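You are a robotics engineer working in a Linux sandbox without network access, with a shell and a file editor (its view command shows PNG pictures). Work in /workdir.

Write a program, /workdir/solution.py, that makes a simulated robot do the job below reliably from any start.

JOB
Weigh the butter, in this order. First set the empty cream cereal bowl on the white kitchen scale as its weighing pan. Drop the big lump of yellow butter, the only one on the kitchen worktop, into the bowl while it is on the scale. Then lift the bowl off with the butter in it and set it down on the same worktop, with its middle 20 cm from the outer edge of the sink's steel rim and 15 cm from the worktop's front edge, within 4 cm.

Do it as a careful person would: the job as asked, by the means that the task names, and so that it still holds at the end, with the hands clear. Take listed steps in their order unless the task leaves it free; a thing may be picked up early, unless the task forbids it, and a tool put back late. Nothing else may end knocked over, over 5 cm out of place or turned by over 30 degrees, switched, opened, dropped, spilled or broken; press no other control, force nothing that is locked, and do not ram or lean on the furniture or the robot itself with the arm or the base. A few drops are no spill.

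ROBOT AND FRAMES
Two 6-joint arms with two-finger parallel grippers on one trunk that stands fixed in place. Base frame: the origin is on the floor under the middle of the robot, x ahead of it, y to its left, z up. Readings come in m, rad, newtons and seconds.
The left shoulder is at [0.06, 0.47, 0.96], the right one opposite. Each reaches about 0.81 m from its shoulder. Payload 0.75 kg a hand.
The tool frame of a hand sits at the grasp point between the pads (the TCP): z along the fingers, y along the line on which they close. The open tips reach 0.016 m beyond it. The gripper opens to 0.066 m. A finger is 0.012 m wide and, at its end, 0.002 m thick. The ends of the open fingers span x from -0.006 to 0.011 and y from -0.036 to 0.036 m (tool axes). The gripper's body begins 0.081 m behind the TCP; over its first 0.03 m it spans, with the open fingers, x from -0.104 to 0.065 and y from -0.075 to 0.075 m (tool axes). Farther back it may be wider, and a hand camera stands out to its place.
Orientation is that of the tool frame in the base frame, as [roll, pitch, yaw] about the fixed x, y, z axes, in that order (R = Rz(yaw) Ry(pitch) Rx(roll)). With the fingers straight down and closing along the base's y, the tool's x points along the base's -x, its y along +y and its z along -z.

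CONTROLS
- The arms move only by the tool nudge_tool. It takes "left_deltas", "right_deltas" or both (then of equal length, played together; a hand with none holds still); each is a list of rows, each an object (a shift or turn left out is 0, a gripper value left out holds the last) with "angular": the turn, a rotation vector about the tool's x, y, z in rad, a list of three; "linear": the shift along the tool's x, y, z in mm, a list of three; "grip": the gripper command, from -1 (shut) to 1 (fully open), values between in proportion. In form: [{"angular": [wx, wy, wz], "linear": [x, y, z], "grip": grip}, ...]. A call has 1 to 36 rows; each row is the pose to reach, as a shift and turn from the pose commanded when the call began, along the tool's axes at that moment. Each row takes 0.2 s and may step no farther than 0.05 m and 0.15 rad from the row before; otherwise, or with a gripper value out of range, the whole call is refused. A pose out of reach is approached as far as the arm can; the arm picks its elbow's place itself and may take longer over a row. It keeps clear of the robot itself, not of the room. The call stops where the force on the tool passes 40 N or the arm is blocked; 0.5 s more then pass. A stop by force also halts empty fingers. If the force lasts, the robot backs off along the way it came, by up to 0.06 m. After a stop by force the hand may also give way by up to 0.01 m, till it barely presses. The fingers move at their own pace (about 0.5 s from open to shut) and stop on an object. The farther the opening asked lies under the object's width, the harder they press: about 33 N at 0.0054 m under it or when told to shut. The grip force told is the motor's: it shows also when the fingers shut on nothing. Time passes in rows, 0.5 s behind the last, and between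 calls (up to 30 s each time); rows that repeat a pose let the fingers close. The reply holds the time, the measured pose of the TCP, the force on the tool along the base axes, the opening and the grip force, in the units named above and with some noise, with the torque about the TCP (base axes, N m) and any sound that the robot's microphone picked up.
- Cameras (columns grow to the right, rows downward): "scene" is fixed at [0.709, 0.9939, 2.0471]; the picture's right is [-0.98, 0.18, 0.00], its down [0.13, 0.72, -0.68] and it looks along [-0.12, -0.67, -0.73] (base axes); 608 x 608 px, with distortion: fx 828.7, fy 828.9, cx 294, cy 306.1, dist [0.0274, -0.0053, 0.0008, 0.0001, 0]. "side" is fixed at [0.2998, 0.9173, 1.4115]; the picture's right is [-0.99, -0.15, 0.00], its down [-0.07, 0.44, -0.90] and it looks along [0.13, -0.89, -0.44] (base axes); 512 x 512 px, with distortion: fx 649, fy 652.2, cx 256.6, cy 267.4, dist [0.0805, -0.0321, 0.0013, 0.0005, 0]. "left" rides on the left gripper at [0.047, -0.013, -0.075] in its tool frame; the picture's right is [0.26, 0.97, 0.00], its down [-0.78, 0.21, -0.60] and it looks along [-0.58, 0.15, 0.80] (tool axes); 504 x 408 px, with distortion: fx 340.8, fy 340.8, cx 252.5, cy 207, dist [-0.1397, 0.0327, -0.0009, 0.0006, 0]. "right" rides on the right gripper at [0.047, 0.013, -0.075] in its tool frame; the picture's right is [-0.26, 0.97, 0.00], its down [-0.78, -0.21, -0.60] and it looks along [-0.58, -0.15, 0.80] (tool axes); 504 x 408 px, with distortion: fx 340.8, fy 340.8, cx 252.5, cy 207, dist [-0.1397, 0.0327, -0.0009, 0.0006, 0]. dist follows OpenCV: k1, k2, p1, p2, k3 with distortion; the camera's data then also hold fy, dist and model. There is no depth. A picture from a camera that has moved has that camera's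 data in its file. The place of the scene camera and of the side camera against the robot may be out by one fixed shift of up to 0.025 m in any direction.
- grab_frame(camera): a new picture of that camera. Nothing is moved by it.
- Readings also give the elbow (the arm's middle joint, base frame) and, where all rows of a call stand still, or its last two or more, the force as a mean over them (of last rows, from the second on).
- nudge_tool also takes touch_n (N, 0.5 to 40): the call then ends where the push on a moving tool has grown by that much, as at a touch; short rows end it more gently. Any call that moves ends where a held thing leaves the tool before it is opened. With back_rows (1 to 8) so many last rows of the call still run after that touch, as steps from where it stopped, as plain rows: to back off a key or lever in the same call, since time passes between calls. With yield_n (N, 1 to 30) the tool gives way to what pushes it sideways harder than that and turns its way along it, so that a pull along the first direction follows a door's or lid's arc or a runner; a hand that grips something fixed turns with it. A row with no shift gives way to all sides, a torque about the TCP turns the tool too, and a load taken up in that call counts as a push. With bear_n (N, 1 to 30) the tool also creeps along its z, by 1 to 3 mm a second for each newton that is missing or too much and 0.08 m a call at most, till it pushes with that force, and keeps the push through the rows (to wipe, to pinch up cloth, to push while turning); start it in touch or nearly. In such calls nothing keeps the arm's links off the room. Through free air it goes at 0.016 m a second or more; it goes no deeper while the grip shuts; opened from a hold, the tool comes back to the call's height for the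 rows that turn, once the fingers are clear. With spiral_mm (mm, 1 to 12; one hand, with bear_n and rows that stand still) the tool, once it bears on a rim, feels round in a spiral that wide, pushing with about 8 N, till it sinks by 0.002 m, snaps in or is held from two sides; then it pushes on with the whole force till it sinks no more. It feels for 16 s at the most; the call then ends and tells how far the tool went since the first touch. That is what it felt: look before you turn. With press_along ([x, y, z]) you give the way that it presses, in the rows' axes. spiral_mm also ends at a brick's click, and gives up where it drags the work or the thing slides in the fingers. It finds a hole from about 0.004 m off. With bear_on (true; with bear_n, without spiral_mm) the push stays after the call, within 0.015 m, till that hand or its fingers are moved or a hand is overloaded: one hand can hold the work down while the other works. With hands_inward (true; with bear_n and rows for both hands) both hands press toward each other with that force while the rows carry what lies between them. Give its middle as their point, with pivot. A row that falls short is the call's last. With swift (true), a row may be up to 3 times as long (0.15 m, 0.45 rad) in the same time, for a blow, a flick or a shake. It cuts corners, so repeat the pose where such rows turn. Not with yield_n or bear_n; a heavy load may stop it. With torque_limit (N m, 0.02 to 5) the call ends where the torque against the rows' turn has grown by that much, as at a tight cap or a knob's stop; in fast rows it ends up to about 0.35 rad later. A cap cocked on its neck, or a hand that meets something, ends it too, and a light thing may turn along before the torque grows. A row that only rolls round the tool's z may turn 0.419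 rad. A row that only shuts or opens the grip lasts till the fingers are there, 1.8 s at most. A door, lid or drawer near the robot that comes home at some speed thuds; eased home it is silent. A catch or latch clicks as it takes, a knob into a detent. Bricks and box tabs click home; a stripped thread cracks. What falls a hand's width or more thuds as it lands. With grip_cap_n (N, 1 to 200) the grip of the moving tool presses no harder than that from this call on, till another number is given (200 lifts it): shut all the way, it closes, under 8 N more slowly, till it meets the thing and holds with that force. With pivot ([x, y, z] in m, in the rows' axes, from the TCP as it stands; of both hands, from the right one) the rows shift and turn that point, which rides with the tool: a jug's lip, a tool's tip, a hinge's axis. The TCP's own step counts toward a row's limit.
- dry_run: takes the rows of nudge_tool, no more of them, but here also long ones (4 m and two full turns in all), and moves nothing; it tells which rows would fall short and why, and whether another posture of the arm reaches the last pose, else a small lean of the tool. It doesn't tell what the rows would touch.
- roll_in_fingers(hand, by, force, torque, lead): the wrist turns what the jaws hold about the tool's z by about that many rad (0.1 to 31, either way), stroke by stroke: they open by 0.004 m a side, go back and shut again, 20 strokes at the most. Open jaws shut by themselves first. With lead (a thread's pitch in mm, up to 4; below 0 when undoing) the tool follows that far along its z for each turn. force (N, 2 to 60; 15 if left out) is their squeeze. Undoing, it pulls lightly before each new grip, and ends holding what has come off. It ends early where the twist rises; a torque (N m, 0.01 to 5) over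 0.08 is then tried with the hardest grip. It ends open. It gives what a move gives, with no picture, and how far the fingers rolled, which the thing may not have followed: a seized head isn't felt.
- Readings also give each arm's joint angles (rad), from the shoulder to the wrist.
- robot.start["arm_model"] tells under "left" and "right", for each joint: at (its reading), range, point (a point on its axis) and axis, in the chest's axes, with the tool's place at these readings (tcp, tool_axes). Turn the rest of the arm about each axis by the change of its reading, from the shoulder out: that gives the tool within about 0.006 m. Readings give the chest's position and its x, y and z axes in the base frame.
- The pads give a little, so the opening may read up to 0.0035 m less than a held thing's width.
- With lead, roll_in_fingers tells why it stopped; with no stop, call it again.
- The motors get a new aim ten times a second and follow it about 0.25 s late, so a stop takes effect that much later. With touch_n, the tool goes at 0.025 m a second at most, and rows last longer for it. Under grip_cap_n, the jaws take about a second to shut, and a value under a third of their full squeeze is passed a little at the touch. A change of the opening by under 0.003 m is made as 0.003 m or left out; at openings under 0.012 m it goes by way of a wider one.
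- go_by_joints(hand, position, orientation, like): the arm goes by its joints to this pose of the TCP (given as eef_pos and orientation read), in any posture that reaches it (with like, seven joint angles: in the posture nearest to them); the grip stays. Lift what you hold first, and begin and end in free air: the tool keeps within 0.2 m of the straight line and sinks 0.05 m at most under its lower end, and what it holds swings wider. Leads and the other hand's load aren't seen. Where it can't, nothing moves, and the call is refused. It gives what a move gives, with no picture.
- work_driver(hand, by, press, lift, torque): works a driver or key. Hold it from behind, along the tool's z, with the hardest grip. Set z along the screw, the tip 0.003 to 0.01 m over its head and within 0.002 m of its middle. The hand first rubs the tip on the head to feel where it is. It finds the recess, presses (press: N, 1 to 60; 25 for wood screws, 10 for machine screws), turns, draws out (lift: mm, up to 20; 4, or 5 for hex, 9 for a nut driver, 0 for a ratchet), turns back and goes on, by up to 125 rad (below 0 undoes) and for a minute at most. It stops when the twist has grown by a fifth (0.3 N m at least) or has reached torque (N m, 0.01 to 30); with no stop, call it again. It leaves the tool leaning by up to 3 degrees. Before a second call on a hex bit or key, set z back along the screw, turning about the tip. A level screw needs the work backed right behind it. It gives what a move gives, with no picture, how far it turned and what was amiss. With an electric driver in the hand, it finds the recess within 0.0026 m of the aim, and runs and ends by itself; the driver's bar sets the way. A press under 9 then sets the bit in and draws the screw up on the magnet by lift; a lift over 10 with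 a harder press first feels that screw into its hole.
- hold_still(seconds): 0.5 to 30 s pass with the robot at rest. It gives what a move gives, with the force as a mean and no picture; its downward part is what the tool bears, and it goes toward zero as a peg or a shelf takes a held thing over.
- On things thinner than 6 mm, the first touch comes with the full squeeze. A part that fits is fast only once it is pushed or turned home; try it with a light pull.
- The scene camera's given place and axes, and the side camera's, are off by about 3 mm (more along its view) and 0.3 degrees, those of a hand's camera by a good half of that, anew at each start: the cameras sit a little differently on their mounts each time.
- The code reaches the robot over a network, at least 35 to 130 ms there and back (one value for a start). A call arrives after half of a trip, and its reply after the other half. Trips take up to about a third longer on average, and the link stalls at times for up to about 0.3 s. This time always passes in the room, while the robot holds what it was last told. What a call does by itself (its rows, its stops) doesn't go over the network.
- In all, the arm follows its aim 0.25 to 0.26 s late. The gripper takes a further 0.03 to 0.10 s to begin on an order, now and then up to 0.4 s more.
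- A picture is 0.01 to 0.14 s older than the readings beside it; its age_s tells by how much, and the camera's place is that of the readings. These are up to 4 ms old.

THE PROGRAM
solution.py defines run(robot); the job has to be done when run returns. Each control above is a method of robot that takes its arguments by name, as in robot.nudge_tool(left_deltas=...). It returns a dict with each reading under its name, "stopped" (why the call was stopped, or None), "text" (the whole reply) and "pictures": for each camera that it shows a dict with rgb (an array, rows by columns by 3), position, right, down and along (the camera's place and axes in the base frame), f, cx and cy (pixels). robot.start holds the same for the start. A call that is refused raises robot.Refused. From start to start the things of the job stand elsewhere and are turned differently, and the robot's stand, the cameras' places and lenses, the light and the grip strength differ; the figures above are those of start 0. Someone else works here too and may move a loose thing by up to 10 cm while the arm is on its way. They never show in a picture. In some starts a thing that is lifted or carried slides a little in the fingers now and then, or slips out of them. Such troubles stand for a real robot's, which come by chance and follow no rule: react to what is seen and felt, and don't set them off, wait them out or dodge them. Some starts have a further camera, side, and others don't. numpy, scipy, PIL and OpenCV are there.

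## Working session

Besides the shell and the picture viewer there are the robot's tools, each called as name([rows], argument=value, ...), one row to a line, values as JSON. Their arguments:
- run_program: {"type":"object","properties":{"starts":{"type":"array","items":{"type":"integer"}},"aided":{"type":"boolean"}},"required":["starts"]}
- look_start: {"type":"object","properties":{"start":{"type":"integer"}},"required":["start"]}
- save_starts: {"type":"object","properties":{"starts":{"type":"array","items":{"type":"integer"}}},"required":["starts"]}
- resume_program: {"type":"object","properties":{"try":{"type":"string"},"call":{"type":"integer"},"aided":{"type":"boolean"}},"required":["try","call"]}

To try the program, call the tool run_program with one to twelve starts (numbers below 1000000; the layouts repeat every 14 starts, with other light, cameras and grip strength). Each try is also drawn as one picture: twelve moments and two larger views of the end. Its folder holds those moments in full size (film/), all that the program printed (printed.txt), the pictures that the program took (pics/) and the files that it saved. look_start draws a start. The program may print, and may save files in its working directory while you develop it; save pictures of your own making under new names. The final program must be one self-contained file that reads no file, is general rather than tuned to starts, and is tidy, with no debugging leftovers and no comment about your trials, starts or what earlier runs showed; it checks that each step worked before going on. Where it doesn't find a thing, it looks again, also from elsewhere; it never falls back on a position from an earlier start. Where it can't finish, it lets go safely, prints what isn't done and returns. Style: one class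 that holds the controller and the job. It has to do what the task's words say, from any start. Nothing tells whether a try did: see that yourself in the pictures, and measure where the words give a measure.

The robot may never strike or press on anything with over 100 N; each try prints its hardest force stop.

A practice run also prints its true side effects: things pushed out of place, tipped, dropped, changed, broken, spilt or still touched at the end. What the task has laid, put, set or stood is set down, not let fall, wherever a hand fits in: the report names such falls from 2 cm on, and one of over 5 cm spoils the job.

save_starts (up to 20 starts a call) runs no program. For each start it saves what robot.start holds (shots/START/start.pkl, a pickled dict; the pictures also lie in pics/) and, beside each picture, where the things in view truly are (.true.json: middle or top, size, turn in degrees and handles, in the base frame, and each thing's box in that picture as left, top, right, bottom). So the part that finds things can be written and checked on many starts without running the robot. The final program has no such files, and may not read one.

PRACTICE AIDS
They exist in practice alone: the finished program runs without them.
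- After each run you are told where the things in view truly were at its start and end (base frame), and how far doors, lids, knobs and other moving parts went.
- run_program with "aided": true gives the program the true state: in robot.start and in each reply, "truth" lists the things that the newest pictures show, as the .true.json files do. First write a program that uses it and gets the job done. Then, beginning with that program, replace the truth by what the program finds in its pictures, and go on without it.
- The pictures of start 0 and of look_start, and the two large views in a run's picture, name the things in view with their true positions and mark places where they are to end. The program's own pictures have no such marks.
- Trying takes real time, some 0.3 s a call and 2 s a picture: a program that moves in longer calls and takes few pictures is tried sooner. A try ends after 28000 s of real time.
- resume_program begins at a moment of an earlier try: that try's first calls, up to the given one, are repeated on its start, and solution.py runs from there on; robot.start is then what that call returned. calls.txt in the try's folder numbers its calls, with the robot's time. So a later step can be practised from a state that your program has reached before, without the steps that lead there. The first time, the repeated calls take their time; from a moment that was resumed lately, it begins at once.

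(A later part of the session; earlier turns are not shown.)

View /workdir/runs/024_start5009/film.png

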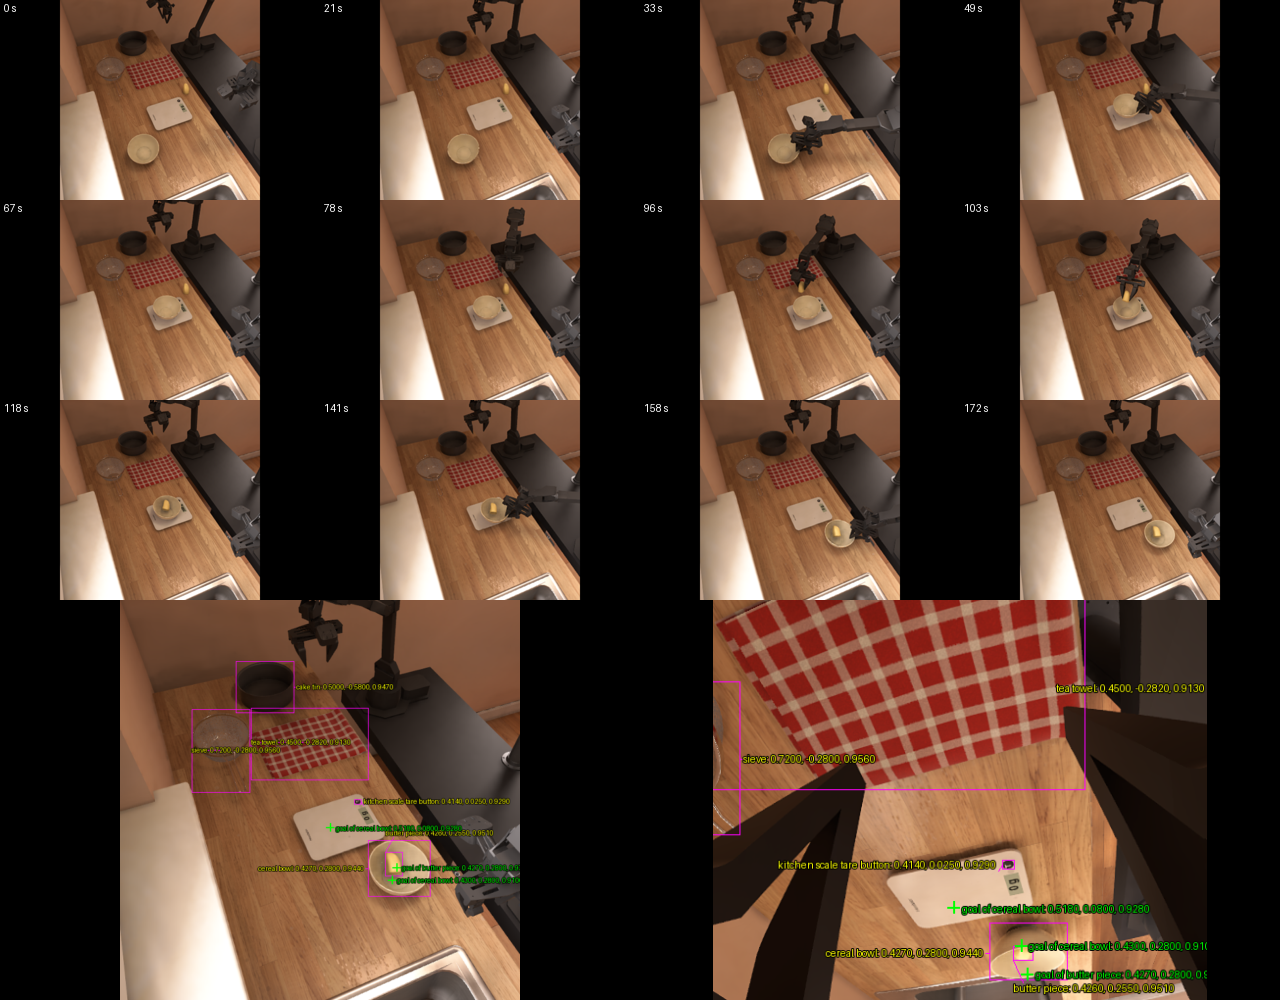

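View /workdir/runs/024_start5000/film.png

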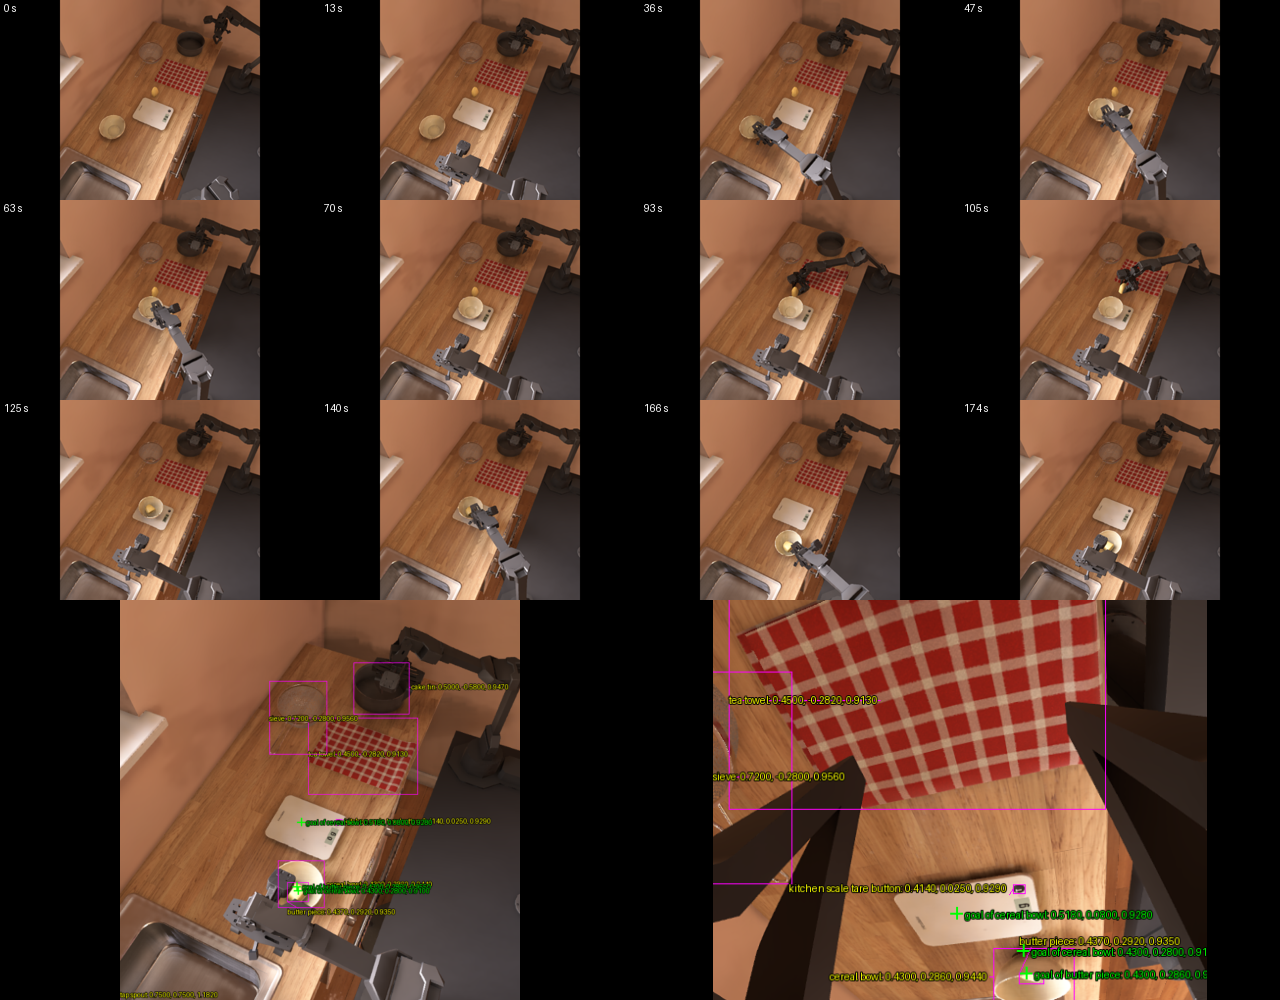

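```bash
cd /workdir && cmp solution.py runs/026_start6004/solution.py && cmp solution.py sol_v4.py && echo "final file = tested file"; grep -H Trouble runs/02[1246]_*/printed.txt
```

```text
final file = tested file
runs/022_start1010/printed.txt:Trouble in dropping the butter into the bowl: the butter slipped in the fingers.
runs/022_start1011/printed.txt:Trouble in dropping the butter into the bowl: the butter slipped in the fingers.
runs/024_start5000/printed.txt:Trouble in dropping the butter into the bowl: the butter slipped in the fingers.
runs/024_start5003/printed.txt:Trouble in dropping the butter into the bowl: the butter was lost from the hand's view.
runs/024_start5003/printed.txt:Trouble in dropping the butter into the bowl: the butter slipped in the fingers.
```

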